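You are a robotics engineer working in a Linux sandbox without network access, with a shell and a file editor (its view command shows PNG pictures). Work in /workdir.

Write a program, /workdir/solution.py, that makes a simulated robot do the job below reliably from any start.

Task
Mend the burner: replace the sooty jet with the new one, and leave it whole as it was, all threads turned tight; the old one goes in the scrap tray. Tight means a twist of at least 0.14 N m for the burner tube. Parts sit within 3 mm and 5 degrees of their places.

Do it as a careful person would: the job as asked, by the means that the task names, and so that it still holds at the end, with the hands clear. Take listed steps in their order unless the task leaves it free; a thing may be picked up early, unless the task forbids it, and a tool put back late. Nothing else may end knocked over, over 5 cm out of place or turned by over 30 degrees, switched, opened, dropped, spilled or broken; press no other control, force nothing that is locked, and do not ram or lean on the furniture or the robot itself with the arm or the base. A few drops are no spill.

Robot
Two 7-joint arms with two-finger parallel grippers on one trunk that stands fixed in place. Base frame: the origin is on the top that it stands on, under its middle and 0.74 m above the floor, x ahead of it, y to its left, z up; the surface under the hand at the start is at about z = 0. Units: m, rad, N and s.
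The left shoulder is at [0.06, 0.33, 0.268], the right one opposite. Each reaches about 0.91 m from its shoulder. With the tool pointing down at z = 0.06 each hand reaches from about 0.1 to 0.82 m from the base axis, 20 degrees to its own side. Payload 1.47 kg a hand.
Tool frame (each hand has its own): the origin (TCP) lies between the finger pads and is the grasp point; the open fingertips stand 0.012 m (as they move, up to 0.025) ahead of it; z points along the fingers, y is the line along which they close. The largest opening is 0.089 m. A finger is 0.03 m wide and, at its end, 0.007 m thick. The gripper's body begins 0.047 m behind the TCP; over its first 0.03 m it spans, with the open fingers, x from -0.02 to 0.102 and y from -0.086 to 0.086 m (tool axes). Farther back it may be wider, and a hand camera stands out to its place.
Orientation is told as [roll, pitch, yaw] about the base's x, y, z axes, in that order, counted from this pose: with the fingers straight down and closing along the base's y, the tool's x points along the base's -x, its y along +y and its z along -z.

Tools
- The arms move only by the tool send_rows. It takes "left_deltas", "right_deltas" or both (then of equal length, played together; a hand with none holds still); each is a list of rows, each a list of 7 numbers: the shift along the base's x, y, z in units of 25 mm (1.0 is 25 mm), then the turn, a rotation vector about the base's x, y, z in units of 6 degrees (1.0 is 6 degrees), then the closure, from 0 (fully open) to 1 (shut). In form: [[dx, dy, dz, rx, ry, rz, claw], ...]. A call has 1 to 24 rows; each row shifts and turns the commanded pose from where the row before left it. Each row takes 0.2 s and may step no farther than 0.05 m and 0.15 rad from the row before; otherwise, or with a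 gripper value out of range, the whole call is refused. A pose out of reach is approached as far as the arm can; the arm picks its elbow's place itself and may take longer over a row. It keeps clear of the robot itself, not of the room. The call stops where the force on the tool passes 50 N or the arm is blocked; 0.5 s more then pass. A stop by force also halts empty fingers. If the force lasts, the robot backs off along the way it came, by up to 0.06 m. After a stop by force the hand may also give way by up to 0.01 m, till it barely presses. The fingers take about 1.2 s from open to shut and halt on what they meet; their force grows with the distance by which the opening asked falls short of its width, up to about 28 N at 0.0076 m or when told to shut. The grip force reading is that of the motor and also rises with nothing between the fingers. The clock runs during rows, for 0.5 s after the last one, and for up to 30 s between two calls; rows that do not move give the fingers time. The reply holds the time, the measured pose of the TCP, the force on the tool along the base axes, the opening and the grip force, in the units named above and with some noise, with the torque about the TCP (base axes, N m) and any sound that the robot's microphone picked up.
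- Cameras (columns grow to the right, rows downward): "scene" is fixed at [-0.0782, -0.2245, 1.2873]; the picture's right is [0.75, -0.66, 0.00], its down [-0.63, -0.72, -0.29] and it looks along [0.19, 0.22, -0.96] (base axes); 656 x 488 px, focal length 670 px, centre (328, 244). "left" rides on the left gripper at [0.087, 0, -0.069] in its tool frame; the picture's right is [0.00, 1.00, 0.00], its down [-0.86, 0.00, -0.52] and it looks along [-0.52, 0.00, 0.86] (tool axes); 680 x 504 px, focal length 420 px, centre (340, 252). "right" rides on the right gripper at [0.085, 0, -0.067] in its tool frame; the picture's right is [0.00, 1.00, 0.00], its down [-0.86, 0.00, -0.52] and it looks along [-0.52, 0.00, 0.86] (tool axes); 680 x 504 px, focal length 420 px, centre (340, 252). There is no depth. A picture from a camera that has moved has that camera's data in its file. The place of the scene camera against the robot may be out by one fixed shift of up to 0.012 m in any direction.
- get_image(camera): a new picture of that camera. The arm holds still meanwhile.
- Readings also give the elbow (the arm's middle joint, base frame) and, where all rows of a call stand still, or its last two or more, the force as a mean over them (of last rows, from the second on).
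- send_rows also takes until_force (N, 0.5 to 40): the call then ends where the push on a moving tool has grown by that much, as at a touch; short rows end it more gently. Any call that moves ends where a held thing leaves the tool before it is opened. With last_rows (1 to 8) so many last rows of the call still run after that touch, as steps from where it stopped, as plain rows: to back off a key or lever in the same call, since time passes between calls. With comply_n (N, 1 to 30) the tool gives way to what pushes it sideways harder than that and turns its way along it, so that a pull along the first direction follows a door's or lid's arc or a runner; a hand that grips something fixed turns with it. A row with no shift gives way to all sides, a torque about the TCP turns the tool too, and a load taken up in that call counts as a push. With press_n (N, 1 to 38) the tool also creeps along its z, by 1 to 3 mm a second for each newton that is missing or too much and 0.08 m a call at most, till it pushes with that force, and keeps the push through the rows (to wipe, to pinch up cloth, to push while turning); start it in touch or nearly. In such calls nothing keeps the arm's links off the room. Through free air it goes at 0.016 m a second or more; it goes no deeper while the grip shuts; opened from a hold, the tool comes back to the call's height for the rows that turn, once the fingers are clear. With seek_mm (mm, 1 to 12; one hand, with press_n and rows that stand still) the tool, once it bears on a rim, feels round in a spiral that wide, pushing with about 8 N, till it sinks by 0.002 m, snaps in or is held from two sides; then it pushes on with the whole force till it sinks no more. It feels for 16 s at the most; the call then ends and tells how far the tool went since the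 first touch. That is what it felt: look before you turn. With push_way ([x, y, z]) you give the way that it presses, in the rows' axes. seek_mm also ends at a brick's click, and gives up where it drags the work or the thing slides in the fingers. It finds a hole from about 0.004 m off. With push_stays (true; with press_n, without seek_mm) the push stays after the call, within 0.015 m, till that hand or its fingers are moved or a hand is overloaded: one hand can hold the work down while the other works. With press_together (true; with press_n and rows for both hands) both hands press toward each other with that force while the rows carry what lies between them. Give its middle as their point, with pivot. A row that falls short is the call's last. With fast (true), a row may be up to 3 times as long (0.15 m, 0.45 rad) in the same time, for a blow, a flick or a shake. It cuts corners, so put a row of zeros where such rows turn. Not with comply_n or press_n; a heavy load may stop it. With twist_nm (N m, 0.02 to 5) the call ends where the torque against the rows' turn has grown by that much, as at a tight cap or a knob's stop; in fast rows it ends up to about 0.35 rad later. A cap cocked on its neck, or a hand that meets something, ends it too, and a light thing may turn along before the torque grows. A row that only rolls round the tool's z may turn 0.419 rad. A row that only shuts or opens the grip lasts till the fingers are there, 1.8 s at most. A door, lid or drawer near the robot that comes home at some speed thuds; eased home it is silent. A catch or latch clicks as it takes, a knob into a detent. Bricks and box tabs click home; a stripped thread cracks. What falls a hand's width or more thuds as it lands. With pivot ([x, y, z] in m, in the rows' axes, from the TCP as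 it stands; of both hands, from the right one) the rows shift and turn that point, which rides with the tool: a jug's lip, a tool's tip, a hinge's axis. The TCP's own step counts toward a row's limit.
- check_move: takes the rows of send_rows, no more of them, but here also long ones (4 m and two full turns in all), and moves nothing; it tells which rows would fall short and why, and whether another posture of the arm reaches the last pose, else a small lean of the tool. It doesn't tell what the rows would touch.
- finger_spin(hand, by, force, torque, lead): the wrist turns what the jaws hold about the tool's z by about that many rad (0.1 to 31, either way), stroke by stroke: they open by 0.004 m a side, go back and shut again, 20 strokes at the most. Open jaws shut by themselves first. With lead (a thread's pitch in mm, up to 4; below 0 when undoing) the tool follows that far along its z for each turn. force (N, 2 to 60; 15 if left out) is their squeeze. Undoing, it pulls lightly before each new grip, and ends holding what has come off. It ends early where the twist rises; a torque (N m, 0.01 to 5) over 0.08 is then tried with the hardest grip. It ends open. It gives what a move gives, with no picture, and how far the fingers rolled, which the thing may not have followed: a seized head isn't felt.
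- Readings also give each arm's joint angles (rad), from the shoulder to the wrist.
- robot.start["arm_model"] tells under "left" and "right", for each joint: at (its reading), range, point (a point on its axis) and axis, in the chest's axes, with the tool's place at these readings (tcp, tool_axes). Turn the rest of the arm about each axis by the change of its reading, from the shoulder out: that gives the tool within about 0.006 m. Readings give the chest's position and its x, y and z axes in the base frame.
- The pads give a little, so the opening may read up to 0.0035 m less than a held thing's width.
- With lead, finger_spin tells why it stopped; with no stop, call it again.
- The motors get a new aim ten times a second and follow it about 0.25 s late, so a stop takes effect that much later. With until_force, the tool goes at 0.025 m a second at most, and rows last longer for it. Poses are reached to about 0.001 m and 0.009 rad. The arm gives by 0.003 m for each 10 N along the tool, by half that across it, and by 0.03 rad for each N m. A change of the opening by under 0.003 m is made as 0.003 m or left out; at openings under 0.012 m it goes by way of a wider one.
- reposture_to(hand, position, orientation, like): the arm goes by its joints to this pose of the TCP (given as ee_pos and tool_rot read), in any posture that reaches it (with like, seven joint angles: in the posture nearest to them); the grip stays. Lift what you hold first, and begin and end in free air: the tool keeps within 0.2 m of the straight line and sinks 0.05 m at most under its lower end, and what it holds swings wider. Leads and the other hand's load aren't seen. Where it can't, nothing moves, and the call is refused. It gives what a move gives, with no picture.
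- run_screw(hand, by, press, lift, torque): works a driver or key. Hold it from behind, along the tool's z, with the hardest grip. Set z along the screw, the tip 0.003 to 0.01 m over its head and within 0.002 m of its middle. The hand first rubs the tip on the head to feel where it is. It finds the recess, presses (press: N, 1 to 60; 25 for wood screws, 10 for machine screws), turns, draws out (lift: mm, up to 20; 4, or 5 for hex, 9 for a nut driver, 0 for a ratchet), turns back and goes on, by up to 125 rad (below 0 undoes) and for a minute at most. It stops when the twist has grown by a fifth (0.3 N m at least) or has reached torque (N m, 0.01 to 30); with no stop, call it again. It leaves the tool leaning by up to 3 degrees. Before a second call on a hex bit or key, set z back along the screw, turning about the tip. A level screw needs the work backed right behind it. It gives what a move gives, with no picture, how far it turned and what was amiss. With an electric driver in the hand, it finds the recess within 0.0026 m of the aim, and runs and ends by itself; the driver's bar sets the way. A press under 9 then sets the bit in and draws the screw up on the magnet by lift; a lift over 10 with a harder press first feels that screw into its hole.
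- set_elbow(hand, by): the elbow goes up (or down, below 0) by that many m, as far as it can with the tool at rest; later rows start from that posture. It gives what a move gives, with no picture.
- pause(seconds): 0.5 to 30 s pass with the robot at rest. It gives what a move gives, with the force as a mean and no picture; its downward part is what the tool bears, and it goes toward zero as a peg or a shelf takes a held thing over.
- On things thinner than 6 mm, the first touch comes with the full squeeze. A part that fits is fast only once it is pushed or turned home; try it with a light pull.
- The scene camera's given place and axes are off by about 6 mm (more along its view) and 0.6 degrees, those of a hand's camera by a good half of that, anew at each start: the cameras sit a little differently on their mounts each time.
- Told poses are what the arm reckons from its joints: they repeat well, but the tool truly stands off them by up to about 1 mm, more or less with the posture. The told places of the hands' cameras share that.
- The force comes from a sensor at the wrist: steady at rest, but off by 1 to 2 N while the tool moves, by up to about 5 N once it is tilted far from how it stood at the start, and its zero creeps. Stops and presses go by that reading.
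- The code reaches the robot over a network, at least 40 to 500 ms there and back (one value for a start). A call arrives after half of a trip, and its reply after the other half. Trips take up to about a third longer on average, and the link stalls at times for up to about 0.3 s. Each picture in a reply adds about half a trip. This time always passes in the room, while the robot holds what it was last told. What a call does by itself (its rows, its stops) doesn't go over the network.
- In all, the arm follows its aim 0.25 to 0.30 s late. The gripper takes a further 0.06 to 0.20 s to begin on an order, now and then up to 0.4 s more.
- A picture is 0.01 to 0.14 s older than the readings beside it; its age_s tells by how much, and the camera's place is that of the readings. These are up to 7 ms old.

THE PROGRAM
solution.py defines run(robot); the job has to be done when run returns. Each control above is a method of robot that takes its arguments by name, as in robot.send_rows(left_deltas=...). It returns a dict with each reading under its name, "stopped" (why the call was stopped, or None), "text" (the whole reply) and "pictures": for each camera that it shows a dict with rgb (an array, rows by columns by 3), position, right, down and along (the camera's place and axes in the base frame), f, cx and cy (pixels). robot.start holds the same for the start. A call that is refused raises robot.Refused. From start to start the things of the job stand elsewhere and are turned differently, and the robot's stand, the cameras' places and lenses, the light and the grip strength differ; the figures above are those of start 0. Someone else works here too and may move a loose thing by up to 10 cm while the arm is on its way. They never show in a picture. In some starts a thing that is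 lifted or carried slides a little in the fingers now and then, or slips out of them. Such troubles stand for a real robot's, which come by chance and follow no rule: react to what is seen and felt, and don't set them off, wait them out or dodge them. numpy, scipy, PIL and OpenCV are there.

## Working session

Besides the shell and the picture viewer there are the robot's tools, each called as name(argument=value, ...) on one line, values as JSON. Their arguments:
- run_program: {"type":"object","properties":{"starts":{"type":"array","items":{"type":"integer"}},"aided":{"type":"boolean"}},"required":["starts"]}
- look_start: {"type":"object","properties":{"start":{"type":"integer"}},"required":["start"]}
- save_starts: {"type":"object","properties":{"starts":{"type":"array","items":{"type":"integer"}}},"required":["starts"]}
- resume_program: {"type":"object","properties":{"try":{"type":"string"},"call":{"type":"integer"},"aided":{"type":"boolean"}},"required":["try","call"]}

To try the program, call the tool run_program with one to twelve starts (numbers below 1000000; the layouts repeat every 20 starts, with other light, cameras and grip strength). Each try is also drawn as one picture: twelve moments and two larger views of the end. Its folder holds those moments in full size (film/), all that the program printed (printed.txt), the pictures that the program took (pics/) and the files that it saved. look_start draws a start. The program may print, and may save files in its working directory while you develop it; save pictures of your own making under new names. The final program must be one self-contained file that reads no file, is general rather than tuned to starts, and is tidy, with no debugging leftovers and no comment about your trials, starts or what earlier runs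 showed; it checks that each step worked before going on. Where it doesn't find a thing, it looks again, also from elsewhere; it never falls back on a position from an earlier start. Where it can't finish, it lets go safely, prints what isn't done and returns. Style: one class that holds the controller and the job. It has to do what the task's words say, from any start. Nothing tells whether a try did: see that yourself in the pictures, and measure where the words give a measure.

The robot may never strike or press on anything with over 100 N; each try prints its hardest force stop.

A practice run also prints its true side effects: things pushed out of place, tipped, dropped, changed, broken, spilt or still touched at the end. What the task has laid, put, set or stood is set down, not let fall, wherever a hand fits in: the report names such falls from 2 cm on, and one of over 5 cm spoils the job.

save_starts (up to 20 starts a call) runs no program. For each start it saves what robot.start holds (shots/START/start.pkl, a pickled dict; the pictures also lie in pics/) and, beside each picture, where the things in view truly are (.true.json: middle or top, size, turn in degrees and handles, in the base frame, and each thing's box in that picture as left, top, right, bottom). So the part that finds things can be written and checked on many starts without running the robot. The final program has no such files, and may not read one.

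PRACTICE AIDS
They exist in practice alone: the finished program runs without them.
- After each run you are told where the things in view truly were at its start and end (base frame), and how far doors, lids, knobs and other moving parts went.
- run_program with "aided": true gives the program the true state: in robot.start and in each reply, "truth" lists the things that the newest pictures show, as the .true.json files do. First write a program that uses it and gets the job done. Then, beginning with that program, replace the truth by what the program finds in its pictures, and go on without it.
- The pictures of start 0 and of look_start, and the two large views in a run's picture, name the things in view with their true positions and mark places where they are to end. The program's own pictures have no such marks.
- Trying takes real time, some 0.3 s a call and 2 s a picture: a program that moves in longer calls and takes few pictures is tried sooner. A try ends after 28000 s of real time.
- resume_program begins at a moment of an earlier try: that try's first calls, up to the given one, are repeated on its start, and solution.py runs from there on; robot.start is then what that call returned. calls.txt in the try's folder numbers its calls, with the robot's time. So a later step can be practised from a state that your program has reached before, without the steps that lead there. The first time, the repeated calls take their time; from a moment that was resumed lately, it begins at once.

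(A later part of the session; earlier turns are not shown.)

run_program(starts=[220,222,224,225,226,229,231,233], aided=true)

```text
start 220: the program ran to its end; ended at 1075 s after 684 calls; force stops 0; side effects: none; picture: runs/072_start220/film.png
truly, at the start (base frame, m): wind shield middle [0.285, 0.045, 0.109], turned -90.0 degrees; new jet middle [0.113, -0.131, 0.006], turned -45.0 degrees; burner tube middle [0.285, 0.045, 0.104], turned -90.0 degrees; scrap tray top [0.215, 0.205, 0.004], turned -90.0 degrees; small gas can middle [0.265, -0.235, 0.07], turned -90.0 degrees; bench burner middle [0.285, 0.045, 0.038], turned -90.0 degrees; burner leaflet middle [0.538, 0.105, 0.133], turned -84.0 degrees; scrap tray middle [0.215, 0.205, 0.009], turned -90.0 degrees
truly, at the end (base frame, m): wind shield middle [0.16, 0.01, 0.051], turned -22.0 degrees; new jet middle [0.113, -0.131, 0.006], turned -45.0 degrees; burner tube middle [0.213, -0.062, 0.027], turned 164.0 degrees; sooty jet middle [0.196, 0.155, 0.006], turned 87.0 degrees; scrap tray top [0.215, 0.205, 0.004], turned -90.0 degrees; small gas can middle [0.265, -0.235, 0.07], turned -90.0 degrees; thumbtack middle [0.195, -0.355, 0.016], turned -90.0 degrees; thumbtack middle [0.195, -0.395, 0.016], turned -90.0 degrees; thumbtack middle [0.195, -0.315, 0.016], turned -90.0 degrees; refill leaflet middle [0.564, -0.445, 0.133], turned -90.0 degrees; middling adapter nozzle middle [0.195, -0.44, 0.02], turned -90.0 degrees; thick adapter nozzle middle [0.195, -0.48, 0.02], turned -90.0 degrees; empty lighter middle [0.337, -0.635, 0.007], turned 3.0 degrees; empty lighter middle [0.261, -0.635, 0.007], turned -5.0 degrees; empty lighter middle [0.199, -0.635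, 0.007], turned 6.0 degrees
chaos shield
Setback: the shield slipped out of the fingers.
chaos tube
Setback: the tube slipped out of the fingers.
Setback: the tube was not found.
chaos old jet
Setback: the old jet slipped out of the fingers.
Setback: neither hand gets at the old jet.
Setback: neither hand gets at the old jet.
Setback: neither hand gets at the old jet.
Setback: neither hand gets at the old jet.
Setback: neither hand gets at the old jet.
Setback: neither hand gets at the old jet.
Setback: neither hand gets at the old jet.
Setback: neither hand gets at the old jet.
Setback: neither hand gets at the old jet.
Setback: neither hand gets at the old jet.
Setback: neither hand gets at the old jet.
Not done: put the sooty jet in the scrap tray; fit the new jet; screw the burner tube on tight; put the wind shield back.
t 1074.5

start 222: the program ran to its end; ended at 1132 s after 712 calls; force stops 0; side effects: none; picture: runs/072_start222/film.png
truly, at the start (base frame, m): wind shield middle [0.235, 0.095, 0.109], turned -90.0 degrees; new jet middle [0.245, 0.173, 0.006], turned 110.0 degrees; burner tube middle [0.235, 0.095, 0.104], turned -90.0 degrees; scrap tray top [0.165, 0.255, 0.004], turned -90.0 degrees; burner leaflet middle [0.487, 0.201, 0.133], turned -95.0 degrees; bench burner middle [0.235, 0.095, 0.038], turned -90.0 degrees; scrap tray middle [0.165, 0.255, 0.009], turned -90.0 degrees
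truly, at the end (base frame, m): wind shield middle [0.062, 0.06, 0.028], turned 44.0 degrees; burner tube middle [0.234, 0.094, 0.104], turned 126.0 degrees; sooty jet middle [0.181, 0.233, 0.01], turned 68.0 degrees; scrap tray top [0.165, 0.255, 0.004], turned -90.0 degrees; small gas can middle [0.215, -0.185, 0.07], turned -90.0 degrees; thumbtack middle [0.145, -0.345, 0.016], turned -90.0 degrees; middling adapter nozzle middle [0.145, -0.39, 0.02], turned -90.0 degrees; thumbtack middle [0.145, -0.305, 0.016], turned -90.0 degrees; thick adapter nozzle middle [0.145, -0.43, 0.02], turned -90.0 degrees; thumbtack middle [0.145, -0.265, 0.016], turned -90.0 degrees; empty lighter middle [0.287, -0.585, 0.007], turned 3.0 degrees; empty lighter middle [0.211, -0.585, 0.007], turned -5.0 degrees; empty lighter middle [0.149, -0.585, 0.007], turned 6.0 degrees
chaos shield
Setback: the shield slipped out of the fingers.
chaos new jet
Setback: the new jet slipped out of the fingers.
chaos tube
Setback: the tube slipped out of the fingers.
Setback: neither hand gets at the shield.
Setback: neither hand gets at the shield.
Setback: neither hand gets at the shield.
Setback: neither hand gets at the shield.
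Setback: neither hand gets at the shield.
Setback: neither hand gets at the shield.
Setback: neither hand gets at the shield.
Setback: neither hand gets at the shield.
Setback: neither hand gets at the shield.
Setback: neither hand gets at the shield.
Setback: neither hand gets at the shield.
Setback: neither hand gets at the shield.
Not done: put the wind shield back.
t 1132.4

start 224: the program ran to its end; ended at 573 s after 355 calls; force stops 0; side effects: none; picture: runs/072_start224/film.png
truly, at the start (base frame, m): wind shield middle [0.285, 0.045, 0.109], turned -90.0 degrees; new jet middle [0.079, -0.051, 0.006], turned -153.0 degrees; burner tube middle [0.285, 0.045, 0.104], turned -90.0 degrees; scrap tray top [0.215, 0.205, 0.004], turned -90.0 degrees; burner leaflet middle [0.53, 0.017, 0.133], turned -85.0 degrees; small gas can middle [0.265, -0.235, 0.07], turned -90.0 degrees; bench burner middle [0.285, 0.045, 0.038], turned -90.0 degrees; scrap tray middle [0.215, 0.205, 0.009], turned -90.0 degrees
truly, at the end (base frame, m): wind shield middle [0.283, 0.044, 0.109], turned -90.0 degrees; burner tube middle [0.283, 0.043, 0.104], turned 79.0 degrees; sooty jet middle [0.225, 0.23, 0.01], turned 17.0 degrees; scrap tray top [0.215, 0.205, 0.004], turned -90.0 degrees; bench burner middle [0.283, 0.043, 0.038], turned -93.0 degrees; burner leaflet middle [0.53, 0.017, 0.133], turned -85.0 degrees; scrap tray middle [0.215, 0.205, 0.009], turned -90.0 degrees; small gas can middle [0.265, -0.235, 0.07], turned -90.0 degrees
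chaos tube
Setback: the right hand did not get where it was sent.
chaos new jet
Setback: the new jet slipped out of the fingers.
Setback: neither hand gets at the new jet.
The burner is mended.
t 572.7

start 225: the program ran to its end; ended at 1857 s after 1212 calls; force stops 0; side effects: none; picture: runs/072_start225/film.png
truly, at the start (base frame, m): wind shield middle [0.335, 0.045, 0.109], turned -90.0 degrees; new jet middle [0.366, -0.157, 0.006], turned 160.0 degrees; burner tube middle [0.335, 0.045, 0.104], turned -90.0 degrees; scrap tray top [0.21, -0.001, 0.004], turned 19.0 degrees; small gas can middle [0.315, -0.235, 0.07], turned -90.0 degrees; thumbtack middle [0.245, -0.315, 0.016], turned -90.0 degrees; thumbtack middle [0.245, -0.355, 0.016], turned -90.0 degrees; thumbtack middle [0.245, -0.395, 0.016], turned -90.0 degrees; bench burner middle [0.335, 0.045, 0.038], turned -90.0 degrees; refill leaflet middle [0.614, -0.445, 0.133], turned -90.0 degrees; burner leaflet middle [0.583, 0.115, 0.133], turned -81.0 degrees; scrap tray middle [0.21, -0.001, 0.009], turned 19.0 degrees
truly, at the end (base frame, m): wind shield middle [0.198, 0.082, 0.038], turned -134.0 degrees; new jet middle [0.366, -0.157, 0.006], turned 160.0 degrees; burner tube middle [0.335, 0.045, 0.104], turned -90.0 degrees; scrap tray top [0.21, -0.001, 0.004], turned 19.0 degrees; bench burner middle [0.335, 0.045, 0.038], turned -90.0 degrees; scrap tray middle [0.21, -0.001, 0.009], turned 19.0 degrees; burner leaflet middle [0.583, 0.115, 0.133], turned -81.0 degrees; small gas can middle [0.315, -0.235, 0.07], turned -90.0 degrees
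chaos shield
Setback: the shield slipped out of the fingers.
Setback: the shield was not found.
Setback: the shield was not found.
Setback: the shield was not found.
Setback: the shield was not found.
Setback: the shield was not found.
Setback: the shield was not found.
Setback: the shield was not found.
Setback: the shield was not found.
Setback: the shield was not found.
Setback: the shield was not found.
Setback: the shield was not found.
Not done: take the wind shield off; unscrew the burner tube; put the sooty jet in the scrap tray; fit the new jet; screw the burner tube on tight; put the wind shield back.
t 1857.2

start 226: the program ran to its end; ended at 523 s after 357 calls; force stops 0; side effects: none; picture: runs/072_start226/film.png
truly, at the start (base frame, m): wind shield middle [0.335, 0.145, 0.109], turned -90.0 degrees; new jet middle [0.066, 0.158, 0.006], turned 38.0 degrees; burner tube middle [0.335, 0.145, 0.104], turned -90.0 degrees; scrap tray top [0.265, 0.305, 0.004], turned -90.0 degrees; burner leaflet middle [0.509, 0.117, 0.133], turned -89.0 degrees; small gas can middle [0.315, -0.135, 0.07], turned -90.0 degrees; bench burner middle [0.335, 0.145, 0.038], turned -90.0 degrees; scrap tray middle [0.265, 0.305, 0.009], turned -90.0 degrees; refill leaflet middle [0.614, -0.345, 0.133], turned -90.0 degrees
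truly, at the end (base frame, m): wind shield middle [0.337, 0.144, 0.109], turned -91.0 degrees; burner tube middle [0.337, 0.145, 0.104], turned 150.0 degrees; sooty jet middle [0.265, 0.303, 0.01], turned -132.0 degrees; scrap tray top [0.265, 0.305, 0.004], turned -90.0 degrees; burner leaflet middle [0.509, 0.117, 0.133], turned -89.0 degrees; bench burner middle [0.337, 0.145, 0.038], turned -90.0 degrees; scrap tray middle [0.265, 0.305, 0.009], turned -90.0 degrees; small gas can middle [0.315, -0.135, 0.07], turned -90.0 degrees
chaos shield
Setback: the shield slipped out of the fingers.
chaos old jet
Setback: the old jet slipped out of the fingers.
The burner is mended.
t 523.0

start 229: the program ran to its end; ended at 371 s after 237 calls; force stops 0; side effects: none; picture: runs/072_start229/film.png
truly, at the start (base frame, m): wind shield middle [0.235, 0.145, 0.109], turned -90.0 degrees; new jet middle [0.208, 0.053, 0.006], turned -87.0 degrees; burner tube middle [0.235, 0.145, 0.104], turned -90.0 degrees; scrap tray top [0.105, 0.101, 0.004], turned 51.0 degrees; burner leaflet middle [0.477, 0.26, 0.133], turned -84.0 degrees; small gas can middle [0.215, -0.135, 0.07], turned -90.0 degrees; bench burner middle [0.235, 0.145, 0.038], turned -90.0 degrees; refill leaflet middle [0.514, -0.345, 0.133], turned -90.0 degrees
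truly, at the end (base frame, m): wind shield middle [0.25, -0.059, 0.051], turned -66.0 degrees; new jet middle [0.248, 0.129, 0.079], turned 52.0 degrees; burner tube middle [0.36, 0.161, 0.04], turned 122.0 degrees; sooty jet middle [0.108, 0.101, 0.019], turned -59.0 degrees; scrap tray top [0.105, 0.101, 0.004], turned 51.0 degrees; bench burner middle [0.235, 0.146, 0.038], turned -90.0 degrees; scrap tray middle [0.105, 0.101, 0.009], turned 51.0 degrees; burner leaflet middle [0.477, 0.26, 0.133], turned -84.0 degrees
chaos new jet
Setback: the new jet slipped out of the fingers.
Setback: the right hand did not get where it was sent.
Setback: the right hand did not get where it was sent.
Setback: the right hand did not get where it was sent.
Setback: the right hand did not get where it was sent.
Setback: the right hand did not get where it was sent.
Setback: the right hand did not get where it was sent.
Setback: the right hand did not get where it was sent.
Setback: the right hand did not get where it was sent.
Setback: the right hand did not get where it was sent.
Setback: the right hand did not get where it was sent.
Setback: the right hand did not get where it was sent.
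Not done: fit the new jet; screw the burner tube on tight; put the wind shield back.
t 371.2

start 231: the program ran to its end; ended at 733 s after 477 calls; force stops 0; side effects: none; picture: runs/072_start231/film.png
truly, at the start (base frame, m): wind shield middle [0.285, 0.045, 0.109], turned -90.0 degrees; new jet middle [0.19, 0.121, 0.006], turned -23.0 degrees; burner tube middle [0.285, 0.045, 0.104], turned -90.0 degrees; scrap tray top [0.215, 0.205, 0.004], turned -90.0 degrees; burner leaflet middle [0.531, 0.095, 0.133], turned -86.0 degrees; bench burner middle [0.285, 0.045, 0.038], turned -90.0 degrees; small gas can middle [0.265, -0.235, 0.07], turned -90.0 degrees
truly, at the end (base frame, m): wind shield middle [0.12, 0.07, 0.028], turned -150.0 degrees; burner tube middle [0.282, 0.038, 0.104], turned 157.0 degrees; sooty jet middle [0.218, 0.204, 0.019], turned -91.0 degrees; scrap tray top [0.215, 0.206, 0.004], turned -90.0 degrees; scrap tray middle [0.215, 0.206, 0.009], turned -90.0 degrees; bench burner middle [0.282, 0.038, 0.038], turned -93.0 degrees; small gas can middle [0.265, -0.235, 0.07], turned -90.0 degrees; burner leaflet middle [0.531, 0.095, 0.133], turned -86.0 degrees
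Setback: the new jet is not where it was.
chaos new jet
Setback: the new jet slipped out of the fingers.
chaos shield
Setback: the shield slipped out of the fingers.
Setback: the right hand did not get where it was sent.
Setback: the right hand did not get where it was sent.
Setback: the right hand did not get where it was sent.
Setback: the right hand did not get where it was sent.
Setback: the right hand did not get where it was sent.
Setback: the right hand did not get where it was sent.
Setback: the right hand did not get where it was sent.
Setback: the right hand did not get where it was sent.
Setback: the right hand did not get where it was sent.
Setback: the right hand did not get where it was sent.
Setback: the right hand did not get where it was sent.
Not done: put the wind shield back.
t 733.1

start 233: the program ran to its end; ended at 760 s after 552 calls; force stops 0; side effects: none; picture: runs/072_start233/film.png
truly, at the start (base frame, m): wind shield middle [0.235, 0.145, 0.109], turned -90.0 degrees; new jet middle [0.274, -0.005, 0.006], turned 81.0 degrees; burner tube middle [0.235, 0.145, 0.104], turned -90.0 degrees; scrap tray top [0.091, 0.091, 0.004], turned 80.0 degrees; burner leaflet middle [0.433, 0.249, 0.133], turned -100.0 degrees; bench burner middle [0.235, 0.145, 0.038], turned -90.0 degrees; small gas can middle [0.215, -0.135, 0.07], turned -90.0 degrees; scrap tray middle [0.091, 0.091, 0.009], turned 80.0 degrees
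truly, at the end (base frame, m): wind shield middle [0.234, 0.141, 0.109], turned -90.0 degrees; burner tube middle [0.234, 0.14, 0.104], turned 111.0 degrees; sooty jet middle [0.067, 0.084, 0.01], turned -93.0 degrees; scrap tray top [0.091, 0.091, 0.004], turned 80.0 degrees; bench burner middle [0.234, 0.14, 0.038], turned -87.0 degrees; burner leaflet middle [0.445, 0.257, 0.133], turned -97.0 degrees; scrap tray middle [0.091, 0.091, 0.009], turned 80.0 degrees; small gas can middle [0.215, -0.135, 0.07], turned -90.0 degrees
chaos shield
Setback: the shield slipped out of the fingers.
chaos tube
Setback: the tube slipped out of the fingers.
The burner is mended.
t 760.4
```

```bash
cd /workdir && grep -A22 "CHAOS drops new jet" runs/072_start229/log.txt | cut -c1-330; echo ......; tail -5 runs/072_start229/log.txt | cut -c1-330
```

```text
 259.2 #! CHAOS drops new jet
 264.3 r n19  p=[246.9 124.7 118.4] r=[ -0.2 -45.4 120.5] F=[0.2, -0.4, 0.6] Tz=-0.05 op=25.6 q=[ 33   9  23 135  72  39  55] el=550 
 265.8 r n1  p=[246.9 124.7 118.4] r=[ -0.2 -45.4 120.5] F=[0.3, -0.4, 0.7] Tz=-0.04 op=0.0 q=[ 33   9  23 135  72  39  55] el=550 
 265.8 #! the new jet slipped out of the fingers
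 270.1 r n16  p=[ 287.8 -117.9  349.6] r=[ -0.1 -45.3  95.3] F=[0.1, -0.3, 0.3] Tz=-0.06 op=0.0 q=[ 15 -47  -3 147  44  77  89] el=505 
 272.9 r n0 {'hand': 'right', 'position': (0.33, -0.36, 0.33), 'like': [-0.1, -0.5, 0.0, 2.25, 0.0, 1.45, 0.0], 'orientation': [0, 0, -3.141592653589793]} p=[ 330.1 -360.   329.9] r=[   0.1    0.  -180. ] F=[-0.3, -0.3, 0.1] Tz=0.0 op=0.0 q=[ -7 -41   0 135   0  86  -7] el=524 
 278.0 r n16 {'fast': True} p=[268.1 146.3 201.6] r=[  0.1  10.  179.9] F=[-0.3, -0.5, -0.1] Tz=0.0 op=0.0 q=[-44 -24 106 112  17  57  56] el=530 
 278.9 r n1 {'fast': True} p=[267.7 144.4 201.6] r=[  0.  10. 180.] F=[-0.2, -0.5, 0.2] Tz=0.0 op=0.0 q=[-43 -24 106 113  16  57  56] el=531 
 281.1 r n1  p=[267.8 144.6 201.6] r=[  0.  10. 180.] F=[-0.2, -0.4, 0.1] Tz=0.0 op=88.4 q=[-43 -24 106 113  16  57  56] el=530 
 281.1 pic 28
 284.0 r n6 {'fast': True} p=[235.4 176.7 202.6] r=[ -0.3   9.9 -89.7] F=[0.1, -0.7, 0.4] Tz=-0.03 op=88.4 q=[-58 -13 125 114  19  51 -34] el=547 
 284.0 pic 29
 284.0 # seat new jet [235.8 145.8  88.2   0.   90. ] q=0.28 err [-102.2   15.8   82.2] y133 t90
 284.0 # askew new jet [248.6 157.5  69.  -50.    0. ] q=0.29 err [-89.4  27.5  63. ] y133 t90
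 289.2 r n16 {'fast': True} p=[ 299.1 -220.9  329.7] r=[ -0.3  20.2 -30.2] F=[-0.2, -0.3, 0.6] Tz=-0.02 op=88.4 q=[-78  71 132 126 -27 107 -81] el=398 
 291.0 r n0 {'hand': 'right', 'by': 0.1397112330055572} p=[ 299.2 -220.4  330.3] r=[  0.  20. -30.] F=[0.2, -0.4, 0.5] Tz=-0.01 op=88.4 q=[-131   36  153  128    2   95 -122] el=534 
 291.0 pic 30
 293.5 r n7 {'fast': True} p=[299.9  20.5 330.2] r=[ -0.1  20.  -19.9] F=[0.0, -0.3, 0.6] Tz=-0.02 op=88.4 q=[-101    6  148  106   15   87 -115] el=564 
 293.5 pic 31
 295.9 r n6 {'fast': True} p=[260.2 249.4 330.7] r=[ -0.4  19.7 -40.1] F=[0.3, -0.6, 0.6] Tz=-0.03 op=88.4 q=[-95 -27 149  71  33  85 -85] el=510 
 295.9 pic 32
 298.4 r n7 {'fast': True} p=[180.2 170.1 330.3] r=[   0.4   20.1 -109.7] F=[-0.4, -0.4, 0.4] Tz=-0.07 op=88.4 q=[-72  10 151 116 -10  53  14] el=565 
 298.4 pic 33
......
 365.9 r n15  p=[229.  131.4 119.5] r=[  0.2 -33.5  -8.1] F=[-0.2, 0.0, -0.3] Tz=-0.04 op=13.7 q=[-65 -16 146 123 -34  48 -66] el=537 right hand out of reach, approached as far as the arm can: row 1 (row 1: the arm would meet the other arm; short by 0.012 m and 0.122 rad)
 367.2 r n23 {'until_force': 3.0} p=[229.  131.4 119.5] r=[  0.2 -33.5  -8.1] F=[-0.2, -0.1, -0.4] Tz=-0.03 op=13.7 q=[-65 -16 146 123 -34  48 -66] el=537 right hand out of reach, approached as far as the arm can: row 1 (row 1: the arm would meet the other arm; short by 0.004 m and 0.0 rad)
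 368.5 r n1  p=[229.  131.4 119.4] r=[  0.2 -33.5  -8.1] F=[-0.3, 0.0, -0.2] Tz=-0.03 op=27.6 q=[-65 -16 146 123 -34  48 -66] el=537 
 369.5 r n1  p=[229.1 131.7 157.9] r=[  0.  -33.4  -7.7] F=[-0.3, 0.3, 0.1] Tz=-0.05 op=27.6 q=[-63 -12 144 122 -34  53 -69] el=546 
 371.2 r n5  p=[228.3 131.4 329.5] r=[ -0.1 -33.3  -7.7] F=[-0.5, -0.2, -0.4] Tz=-0.02 op=27.6 q=[-55  -1 140 105 -34  78 -80] el=561 
```

```bash
cd /workdir && grep -A200 "CHAOS drops shield" runs/072_start231/log.txt | grep -B9 -A6 -m1 "did not get" | cut -c1-420; echo ......; tail -7 runs/072_start231/log.txt | cut -c1-420
```

```text
 703.7 pic 97
 703.7 # confirm shield [ 96.9   3.3  27.  231.6   0. ] q=0.52 err [-1.1 -0.7 -1. ] y142 t90
 705.1 r n1  p=[111.   21.1  88.6] r=[   0.   -15.  -128.3] F=[-0.3, 0.7, 0.0] Tz=0.0 op=80.0 q=[ 41   2  37 139   7  53  22] el=560 
 708.0 r n11 {'until_force': 3.0} p=[110.8  21.1  34.8] r=[   0.   -15.  -128.3] F=[-0.1, 0.4, 0.2] Tz=-0.02 op=80.0 q=[ 42  11  36 141   0  43  26] el=547 
 710.1 r n1  p=[110.8  21.1  34.9] r=[   0.   -14.9 -128.3] F=[0.0, 0.6, 0.6] Tz=-0.01 op=54.8 q=[ 42  11  36 141   0  43  26] el=547 
 716.6 r n15  p=[109.   88.9  60.4] r=[  0. -15. -60.] F=[-0.1, 0.5, -1.0] Tz=-0.03 op=54.8 q=[ 48  20  40 125 -25  55 -14] el=530 
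 719.5 r n15 {'until_force': 2.5} p=[109.1  89.1  34.8] r=[  0.  -15.  -59.9] F=[-0.5, 0.5, 0.7] Tz=-0.02 op=54.8 q=[ 50  24  38 126 -29  52 -12] el=520 stopped in row 10 (right hand): the force on the tool changed by as much as was asked; the commanded pose now lies on the row's line, as far along as the tool g
 721.0 r n1  p=[108.3  88.8  34.7] r=[  0.  -15.  -59.9] F=[-0.2, 0.7, 0.1] Tz=-0.03 op=80.0 q=[ 50  24  38 126 -29  52 -12] el=520 
 722.1 r n2  p=[107.9  89.2  65.8] r=[  0.  -14.9 -59.9] F=[-0.1, 0.6, -0.1] Tz=-0.03 op=80.0 q=[ 48  19  41 125 -25  56 -15] el=532 right hand out of reach, approached as far as the arm can: row 2 (row 2: the arm would meet the other arm; short by 0.034 m and 0.0 rad)
 722.1 #! the right hand did not get where it was sent
 723.1 r n11  p=[108.   89.3  65.6] r=[  0.  -15.  -59.9] F=[0.2, 0.5, -0.1] Tz=-0.05 op=80.0 q=[ 48  19  41 125 -25  56 -15] el=532 right hand out of reach, approached as far as the arm can: row 1 (row 1: the arm would meet the other arm; short by 0.02 m and 0.0 rad)
 724.1 r n11  p=[108.   89.3  65.7] r=[  0.  -15.  -59.9] F=[-0.1, 0.7, 0.0] Tz=-0.04 op=80.0 q=[ 48  19  41 125 -25  56 -15] el=532 right hand out of reach, approached as far as the arm can: row 1 (row 1: the arm would meet the other arm; short by 0.02 m and 0.0 rad)
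 725.1 r n11  p=[108.   89.3  65.7] r=[  0.  -15.  -59.9] F=[0.0, 0.8, 0.1] Tz=-0.04 op=80.0 q=[ 48  19  41 125 -25  56 -15] el=532 right hand out of reach, approached as far as the arm can: row 1 (row 1: the arm would meet the other arm; short by 0.02 m and 0.0 rad)
 726.1 r n11  p=[108.   89.2  65.7] r=[  0.  -15.  -59.9] F=[-0.1, 0.6, -0.1] Tz=-0.04 op=80.0 q=[ 48  19  41 125 -25  56 -15] el=532 right hand out of reach, approached as far as the arm can: row 1 (row 1: the arm would meet the other arm; short by 0.02 m and 0.0 rad)
 727.2 r n11  p=[108.   89.3  65.7] r=[  0.  -15.  -59.9] F=[-0.1, 0.9, -0.2] Tz=-0.04 op=80.0 q=[ 48  19  41 125 -25  56 -15] el=532 right hand out of reach, approached as far as the arm can: row 1 (row 1: the arm would meet the other arm; short by 0.02 m and 0.0 rad)
 728.2 r n11  p=[108.   89.2  65.7] r=[  0.  -15.  -59.9] F=[0.1, 0.9, 0.1] Tz=-0.05 op=80.0 q=[ 48  19  41 125 -25  56 -15] el=532 right hand out of reach, approached as far as the arm can: row 1 (row 1: the arm would meet the other arm; short by 0.02 m and 0.0 rad)
......
 727.2 r n11  p=[108.   89.3  65.7] r=[  0.  -15.  -59.9] F=[-0.1, 0.9, -0.2] Tz=-0.04 op=80.0 q=[ 48  19  41 125 -25  56 -15] el=532 right hand out of reach, approached as far as the arm can: row 1 (row 1: the arm would meet the other arm; short by 0.02 m and 0.0 rad)
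 728.2 r n11  p=[108.   89.2  65.7] r=[  0.  -15.  -59.9] F=[0.1, 0.9, 0.1] Tz=-0.05 op=80.0 q=[ 48  19  41 125 -25  56 -15] el=532 right hand out of reach, approached as far as the arm can: row 1 (row 1: the arm would meet the other arm; short by 0.02 m and 0.0 rad)
 729.2 r n11  p=[108.   89.3  65.7] r=[  0.  -15.  -59.9] F=[0.2, 0.9, -0.2] Tz=-0.06 op=80.0 q=[ 48  19  41 125 -25  56 -15] el=532 right hand out of reach, approached as far as the arm can: row 1 (row 1: the arm would meet the other arm; short by 0.02 m and 0.0 rad)
 730.2 r n11  p=[108.   89.3  65.7] r=[  0.  -15.  -59.9] F=[0.0, 1.0, 0.0] Tz=-0.05 op=80.0 q=[ 48  19  41 125 -25  56 -15] el=532 right hand out of reach, approached as far as the arm can: row 1 (row 1: the arm would meet the other arm; short by 0.02 m and 0.0 rad)
 731.2 r n11  p=[108.   89.3  65.7] r=[  0.  -15.  -59.9] F=[-0.1, 0.6, 0.1] Tz=-0.04 op=80.0 q=[ 48  19  41 125 -25  56 -15] el=532 right hand out of reach, approached as far as the arm can: row 1 (row 1: the arm would meet the other arm; short by 0.02 m and 0.0 rad)
 732.2 r n11  p=[108.   89.3  65.7] r=[  0.  -15.  -59.9] F=[0.0, 0.9, -0.3] Tz=-0.05 op=80.0 q=[ 48  19  41 125 -25  56 -15] el=532 right hand out of reach, approached as far as the arm can: row 1 (row 1: the arm would meet the other arm; short by 0.02 m and 0.0 rad)
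 733.1 r n7  p=[108.   89.3  65.7] r=[  0.  -15.  -59.9] F=[0.0, 0.7, 0.1] Tz=-0.04 op=80.0 q=[ 48  19  41 125 -25  56 -15] el=532 right hand out of reach, approached as far as the arm can: row 1 (row 1: the arm would meet the other arm; short by 0.038 m and 0.0 rad)
```

```bash
cd /workdir && grep -A200 "CHAOS drops new jet" runs/072_start229/log.txt | sed -n '23,75p' | grep -v " pic " | cut -c1-330 | head -42; grep " l n" runs/072_start229/log.txt | tail -1 | cut -c1-200;  grep " l n" runs/072_start231/log.txt | tail -1 | cut -c1-200
```

```text
 300.8 r n6 {'fast': True} p=[220.1 -60.  329.5] r=[   0.    20.7 -110. ] F=[-0.3, -0.5, 0.1] Tz=-0.07 op=88.4 q=[-87  56 156 146 -23  68  10] el=470 
 303.6 r n8 {'fast': True} p=[ 520.4 -139.8  329.6] r=[   0.3   15.3 -179.9] F=[-0.7, -0.3, 0.0] Tz=-0.02 op=88.4 q=[-101   12  131  112  -19   63   36] el=562 
 305.9 r n5 {'fast': True} p=[500.   30.1 329.4] r=[   0.1   18.2 -170. ] F=[-0.4, -0.5, -0.2] Tz=0.0 op=88.4 q=[-96  -7 136  99  -5  60  33] el=554 
 308.9 r n5 {'fast': True} p=[459.6 189.9 330.5] r=[   0.3   20.4 -159.7] F=[-0.1, -0.2, 0.0] Tz=-0.03 op=88.4 q=[-96 -27 142  76   6  65  30] el=511 
 308.9 # peaks new jet [340. 130.] 0.59; [ 135. -220.] 0.21; [ 430. -340.] 0.18; [ 205. -285.] 0.17;
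 313.5 r n8  p=[332.3 125.9 120.9] r=[   0.1   30.3 -149.8] F=[-0.4, -0.2, 0.3] Tz=-0.07 op=88.4 q=[-78 -13 137 134 -35  12  64] el=545 
 318.7 r n17  p=[312.3 145.9 118.3] r=[  0.   10.3 -29.8] F=[-0.1, -0.4, 0.3] Tz=-0.01 op=88.4 q=[ -95  -23  151  109   27   54 -109] el=519 
 319.6 r n1  p=[312.1 145.9 116.1] r=[  0.4  10.1 -29.8] F=[-0.2, 0.0, 0.4] Tz=0.0 op=88.4 q=[ -95  -23  151  109   27   54 -109] el=519 
 319.6 # find new jet [338.3 129.5   6.   43.6   0. ] q=0.97 err [ 0.3 -0.5  0. ] y133 t90
 323.9 r n12  p=[332.3 123.7  63.2] r=[ 0.2 -0.1 43.6] F=[-0.2, -0.3, 0.2] Tz=0.02 op=27.6 q=[ -99  -26  157  114   15   43 -175] el=510 
 324.9 r n1  p=[333.3 124.7  64.3] r=[ 0.2 -0.2 43.6] F=[-0.2, -0.2, 0.4] Tz=0.0 op=27.6 q=[ -99  -26  157  114   15   43 -175] el=510 
 324.9 # confirm new jet [338.9 129.9   6.   43.6   0. ] q=0.78 err [ 0.9 -0.1  0. ] y133 t90
 326.2 r n1  p=[333.7 124.8  50.7] r=[ 0.2  0.  43.6] F=[-0.4, -0.5, 0.5] Tz=0.0 op=27.6 q=[ -99  -28  157  114   16   41 -176] el=505 
 327.2 r n1  p=[332.9 123.8  49.9] r=[ 0.1  0.  43.6] F=[-0.3, -0.3, 0.2] Tz=0.01 op=27.6 q=[ -99  -28  157  114   16   41 -176] el=505 
 328.9 r n5 {'until_force': 3.0} p=[332.7 124.4  25.8] r=[ 0.1  0.1 43.6] F=[-0.3, -0.4, 0.1] Tz=0.0 op=27.6 q=[-102  -30  160  114   16   38 -176] el=496 
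 330.5 r n1  p=[332.8 124.5  25.9] r=[-0.4  0.1 43.6] F=[0.0, -0.5, 0.3] Tz=0.0 op=13.7 q=[-102  -30  160  114   16   38 -175] el=495 
 337.5 r n17  p=[335.6  47.3  50.3] r=[ -0.3   0.2 -59.7] F=[-0.3, -0.2, 0.2] Tz=0.0 op=13.7 q=[-86 -22 140 128  23  38 -83] el=526 
 340.3 r n15 {'until_force': 2.5} p=[335.3  48.1  25.8] r=[ -0.3   0.2 -60.2] F=[-0.2, -0.3, 0.7] Tz=0.01 op=13.7 q=[-88 -25 142 128  28  35 -86] el=515 stopped in row 10 (right hand): the force on the tool changed by as much as was asked; the commanded pose now lies on the row's line, as far along as the tool g
 341.7 r n1  p=[335.3  48.1  25.8] r=[ -0.3   0.2 -60.2] F=[-0.3, -0.3, 0.1] Tz=0.01 op=28.3 q=[-88 -25 142 128  28  35 -86] el=515 
 342.8 r n1  p=[335.8  47.5  63.9] r=[  0.2   0.3 -60.1] F=[-0.3, -0.2, 0.3] Tz=0.0 op=28.3 q=[-83 -20 137 128  22  39 -82] el=531 
 342.8 # confirm new jet [339.   41.6   6.  -60.3   0. ] q=0.73 err [ 0.  -0.4  0. ] y30 t90
 345.5 r n6  p=[344.1  31.5  67.5] r=[  0.4  45.2 -60. ] F=[0.3, -0.4, 0.4] Tz=-0.04 op=28.3 q=[-115  -19  149  132   74   58 -141] el=530 
 345.5 # confirm new jet [338.9  41.7   6.  -60.2   0. ] q=0.72 err [-0.1 -0.3  0. ] y30 t90
 346.9 r n1  p=[344.7  31.2  53.8] r=[  0.4  45.1 -59.9] F=[0.1, -0.4, 0.4] Tz=-0.06 op=28.3 q=[-115  -21  149  131   75   58 -143] el=524 
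 347.8 r n1  p=[343.8  32.3  52.5] r=[ -0.3  45.  -60.4] F=[0.1, -0.3, 0.5] Tz=-0.05 op=28.3 q=[-115  -22  149  131   75   58 -143] el=523 
 349.6 r n5 {'until_force': 3.0} p=[344.5  32.2  29.2] r=[ -0.3  45.1 -60.4] F=[0.1, -0.2, 0.5] Tz=-0.04 op=28.3 q=[-116  -26  150  130   79   59 -146] el=511 
 351.1 r n1  p=[344.5  32.2  29.1] r=[ -0.3  45.  -60.4] F=[0.3, -0.2, 0.6] Tz=-0.03 op=13.7 q=[-116  -26  150  130   79   59 -146] el=511 
 355.8 r n19  p=[228.9 131.5 119.5] r=[  0.2 -33.6  -8.1] F=[-0.3, -0.2, -0.4] Tz=-0.03 op=13.7 q=[-65 -16 146 123 -34  48 -66] el=537 right hand out of reach, approached as far as the arm can: row 17 (row 17: the arm would meet the other arm; short by 0.011 m and 0.122 rad)
 355.8 #! the right hand did not get where it was sent
 356.8 r n15  p=[229.  131.4 119.5] r=[  0.2 -33.5  -8.1] F=[-0.3, -0.3, -0.5] Tz=-0.01 op=13.7 q=[-65 -16 146 123 -34  48 -66] el=537 right hand out of reach, approached as far as the arm can: row 1 (row 1: the arm would meet the other arm; short by 0.012 m and 0.122 rad)
 357.8 r n15  p=[229.  131.4 119.5] r=[  0.2 -33.5  -8.1] F=[-0.3, -0.1, -0.4] Tz=-0.03 op=13.7 q=[-65 -16 146 123 -34  48 -66] el=537 right hand out of reach, approached as far as the arm can: row 1 (row 1: the arm would meet the other arm; short by 0.012 m and 0.122 rad)
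 358.8 r n15  p=[229.  131.4 119.5] r=[  0.2 -33.5  -8.1] F=[-0.4, -0.1, -0.3] Tz=-0.03 op=13.7 q=[-65 -16 146 123 -34  48 -66] el=537 right hand out of reach, approached as far as the arm can: row 1 (row 1: the arm would meet the other arm; short by 0.012 m and 0.122 rad)
 359.8 r n15  p=[229.  131.4 119.4] r=[  0.2 -33.5  -8.1] F=[-0.3, -0.1, -0.5] Tz=-0.03 op=13.7 q=[-65 -16 146 123 -34  48 -66] el=537 right hand out of reach, approached as far as the arm can: row 1 (row 1: the arm would meet the other arm; short by 0.012 m and 0.122 rad)
 360.8 r n15  p=[229.  131.4 119.5] r=[  0.2 -33.5  -8.1] F=[-0.2, -0.1, -0.5] Tz=-0.03 op=13.7 q=[-65 -16 146 123 -34  48 -66] el=537 right hand out of reach, approached as far as the arm can: row 1 (row 1: the arm would meet the other arm; short by 0.012 m and 0.122 rad)
 361.8 r n15  p=[229.  131.4 119.5] r=[  0.2 -33.5  -8.1] F=[-0.3, 0.0, -0.4] Tz=-0.03 op=13.7 q=[-65 -16 146 123 -34  48 -66] el=537 right hand out of reach, approached as far as the arm can: row 1 (row 1: the arm would meet the other arm; short by 0.012 m and 0.122 rad)
 362.8 r n15  p=[229.  131.4 119.4] r=[  0.2 -33.5  -8.1] F=[-0.3, -0.1, -0.3] Tz=-0.03 op=13.7 q=[-65 -16 146 123 -34  48 -66] el=537 right hand out of reach, approached as far as the arm can: row 1 (row 1: the arm would meet the other arm; short by 0.012 m and 0.122 rad)
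 363.8 r n15  p=[229.  131.4 119.5] r=[  0.2 -33.5  -8.1] F=[-0.4, -0.1, -0.5] Tz=-0.03 op=13.7 q=[-65 -16 146 123 -34  48 -66] el=537 right hand out of reach, approached as far as the arm can: row 1 (row 1: the arm would meet the other arm; short by 0.012 m and 0.122 rad)
 364.9 r n15  p=[229.  131.4 119.4] r=[  0.2 -33.5  -8.1] F=[-0.3, 0.0, -0.4] Tz=-0.03 op=13.7 q=[-65 -16 146 123 -34  48 -66] el=537 right hand out of reach, approached as far as the arm can: row 1 (row 1: the arm would meet the other arm; short by 0.012 m and 0.122 rad)
 365.9 r n15  p=[229.  131.4 119.5] r=[  0.2 -33.5  -8.1] F=[-0.2, 0.0, -0.3] Tz=-0.04 op=13.7 q=[-65 -16 146 123 -34  48 -66] el=537 right hand out of reach, approached as far as the arm can: row 1 (row 1: the arm would meet the other arm; short by 0.012 m and 0.122 rad)
 367.2 r n23 {'until_force': 3.0} p=[229.  131.4 119.5] r=[  0.2 -33.5  -8.1] F=[-0.2, -0.1, -0.4] Tz=-0.03 op=13.7 q=[-65 -16 146 123 -34  48 -66] el=537 right hand out of reach, approached as far as the arm can: row 1 (row 1: the arm would meet the other arm; short by 0.004 m and 0.0 rad)
 368.5 r n1  p=[229.  131.4 119.4] r=[  0.2 -33.5  -8.1] F=[-0.3, 0.0, -0.2] Tz=-0.03 op=27.6 q=[-65 -16 146 123 -34  48 -66] el=537 
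 369.5 r n1  p=[229.1 131.7 157.9] r=[  0.  -33.4  -7.7] F=[-0.3, 0.3, 0.1] Tz=-0.05 op=27.6 q=[-63 -12 144 122 -34  53 -69] el=546 
 212.7 l n15  p=[250.4 581.  330.2] r=[   0.4   -0.3 -127.1] F=[0.0, -0.2, -0.3] Tz=-0.01 op=88.4 q=[-30 -34 -17 129  -9  84  10] el=540 
 210.1 l n13  p=[250.5 580.3 329.4] r=[   0.    -0.1 -126.8] F=[0.0, 0.1, 0.3] Tz=0.0 op=88.8 q=[-42 -32  -8 129  -4  83   5] el=543 
```

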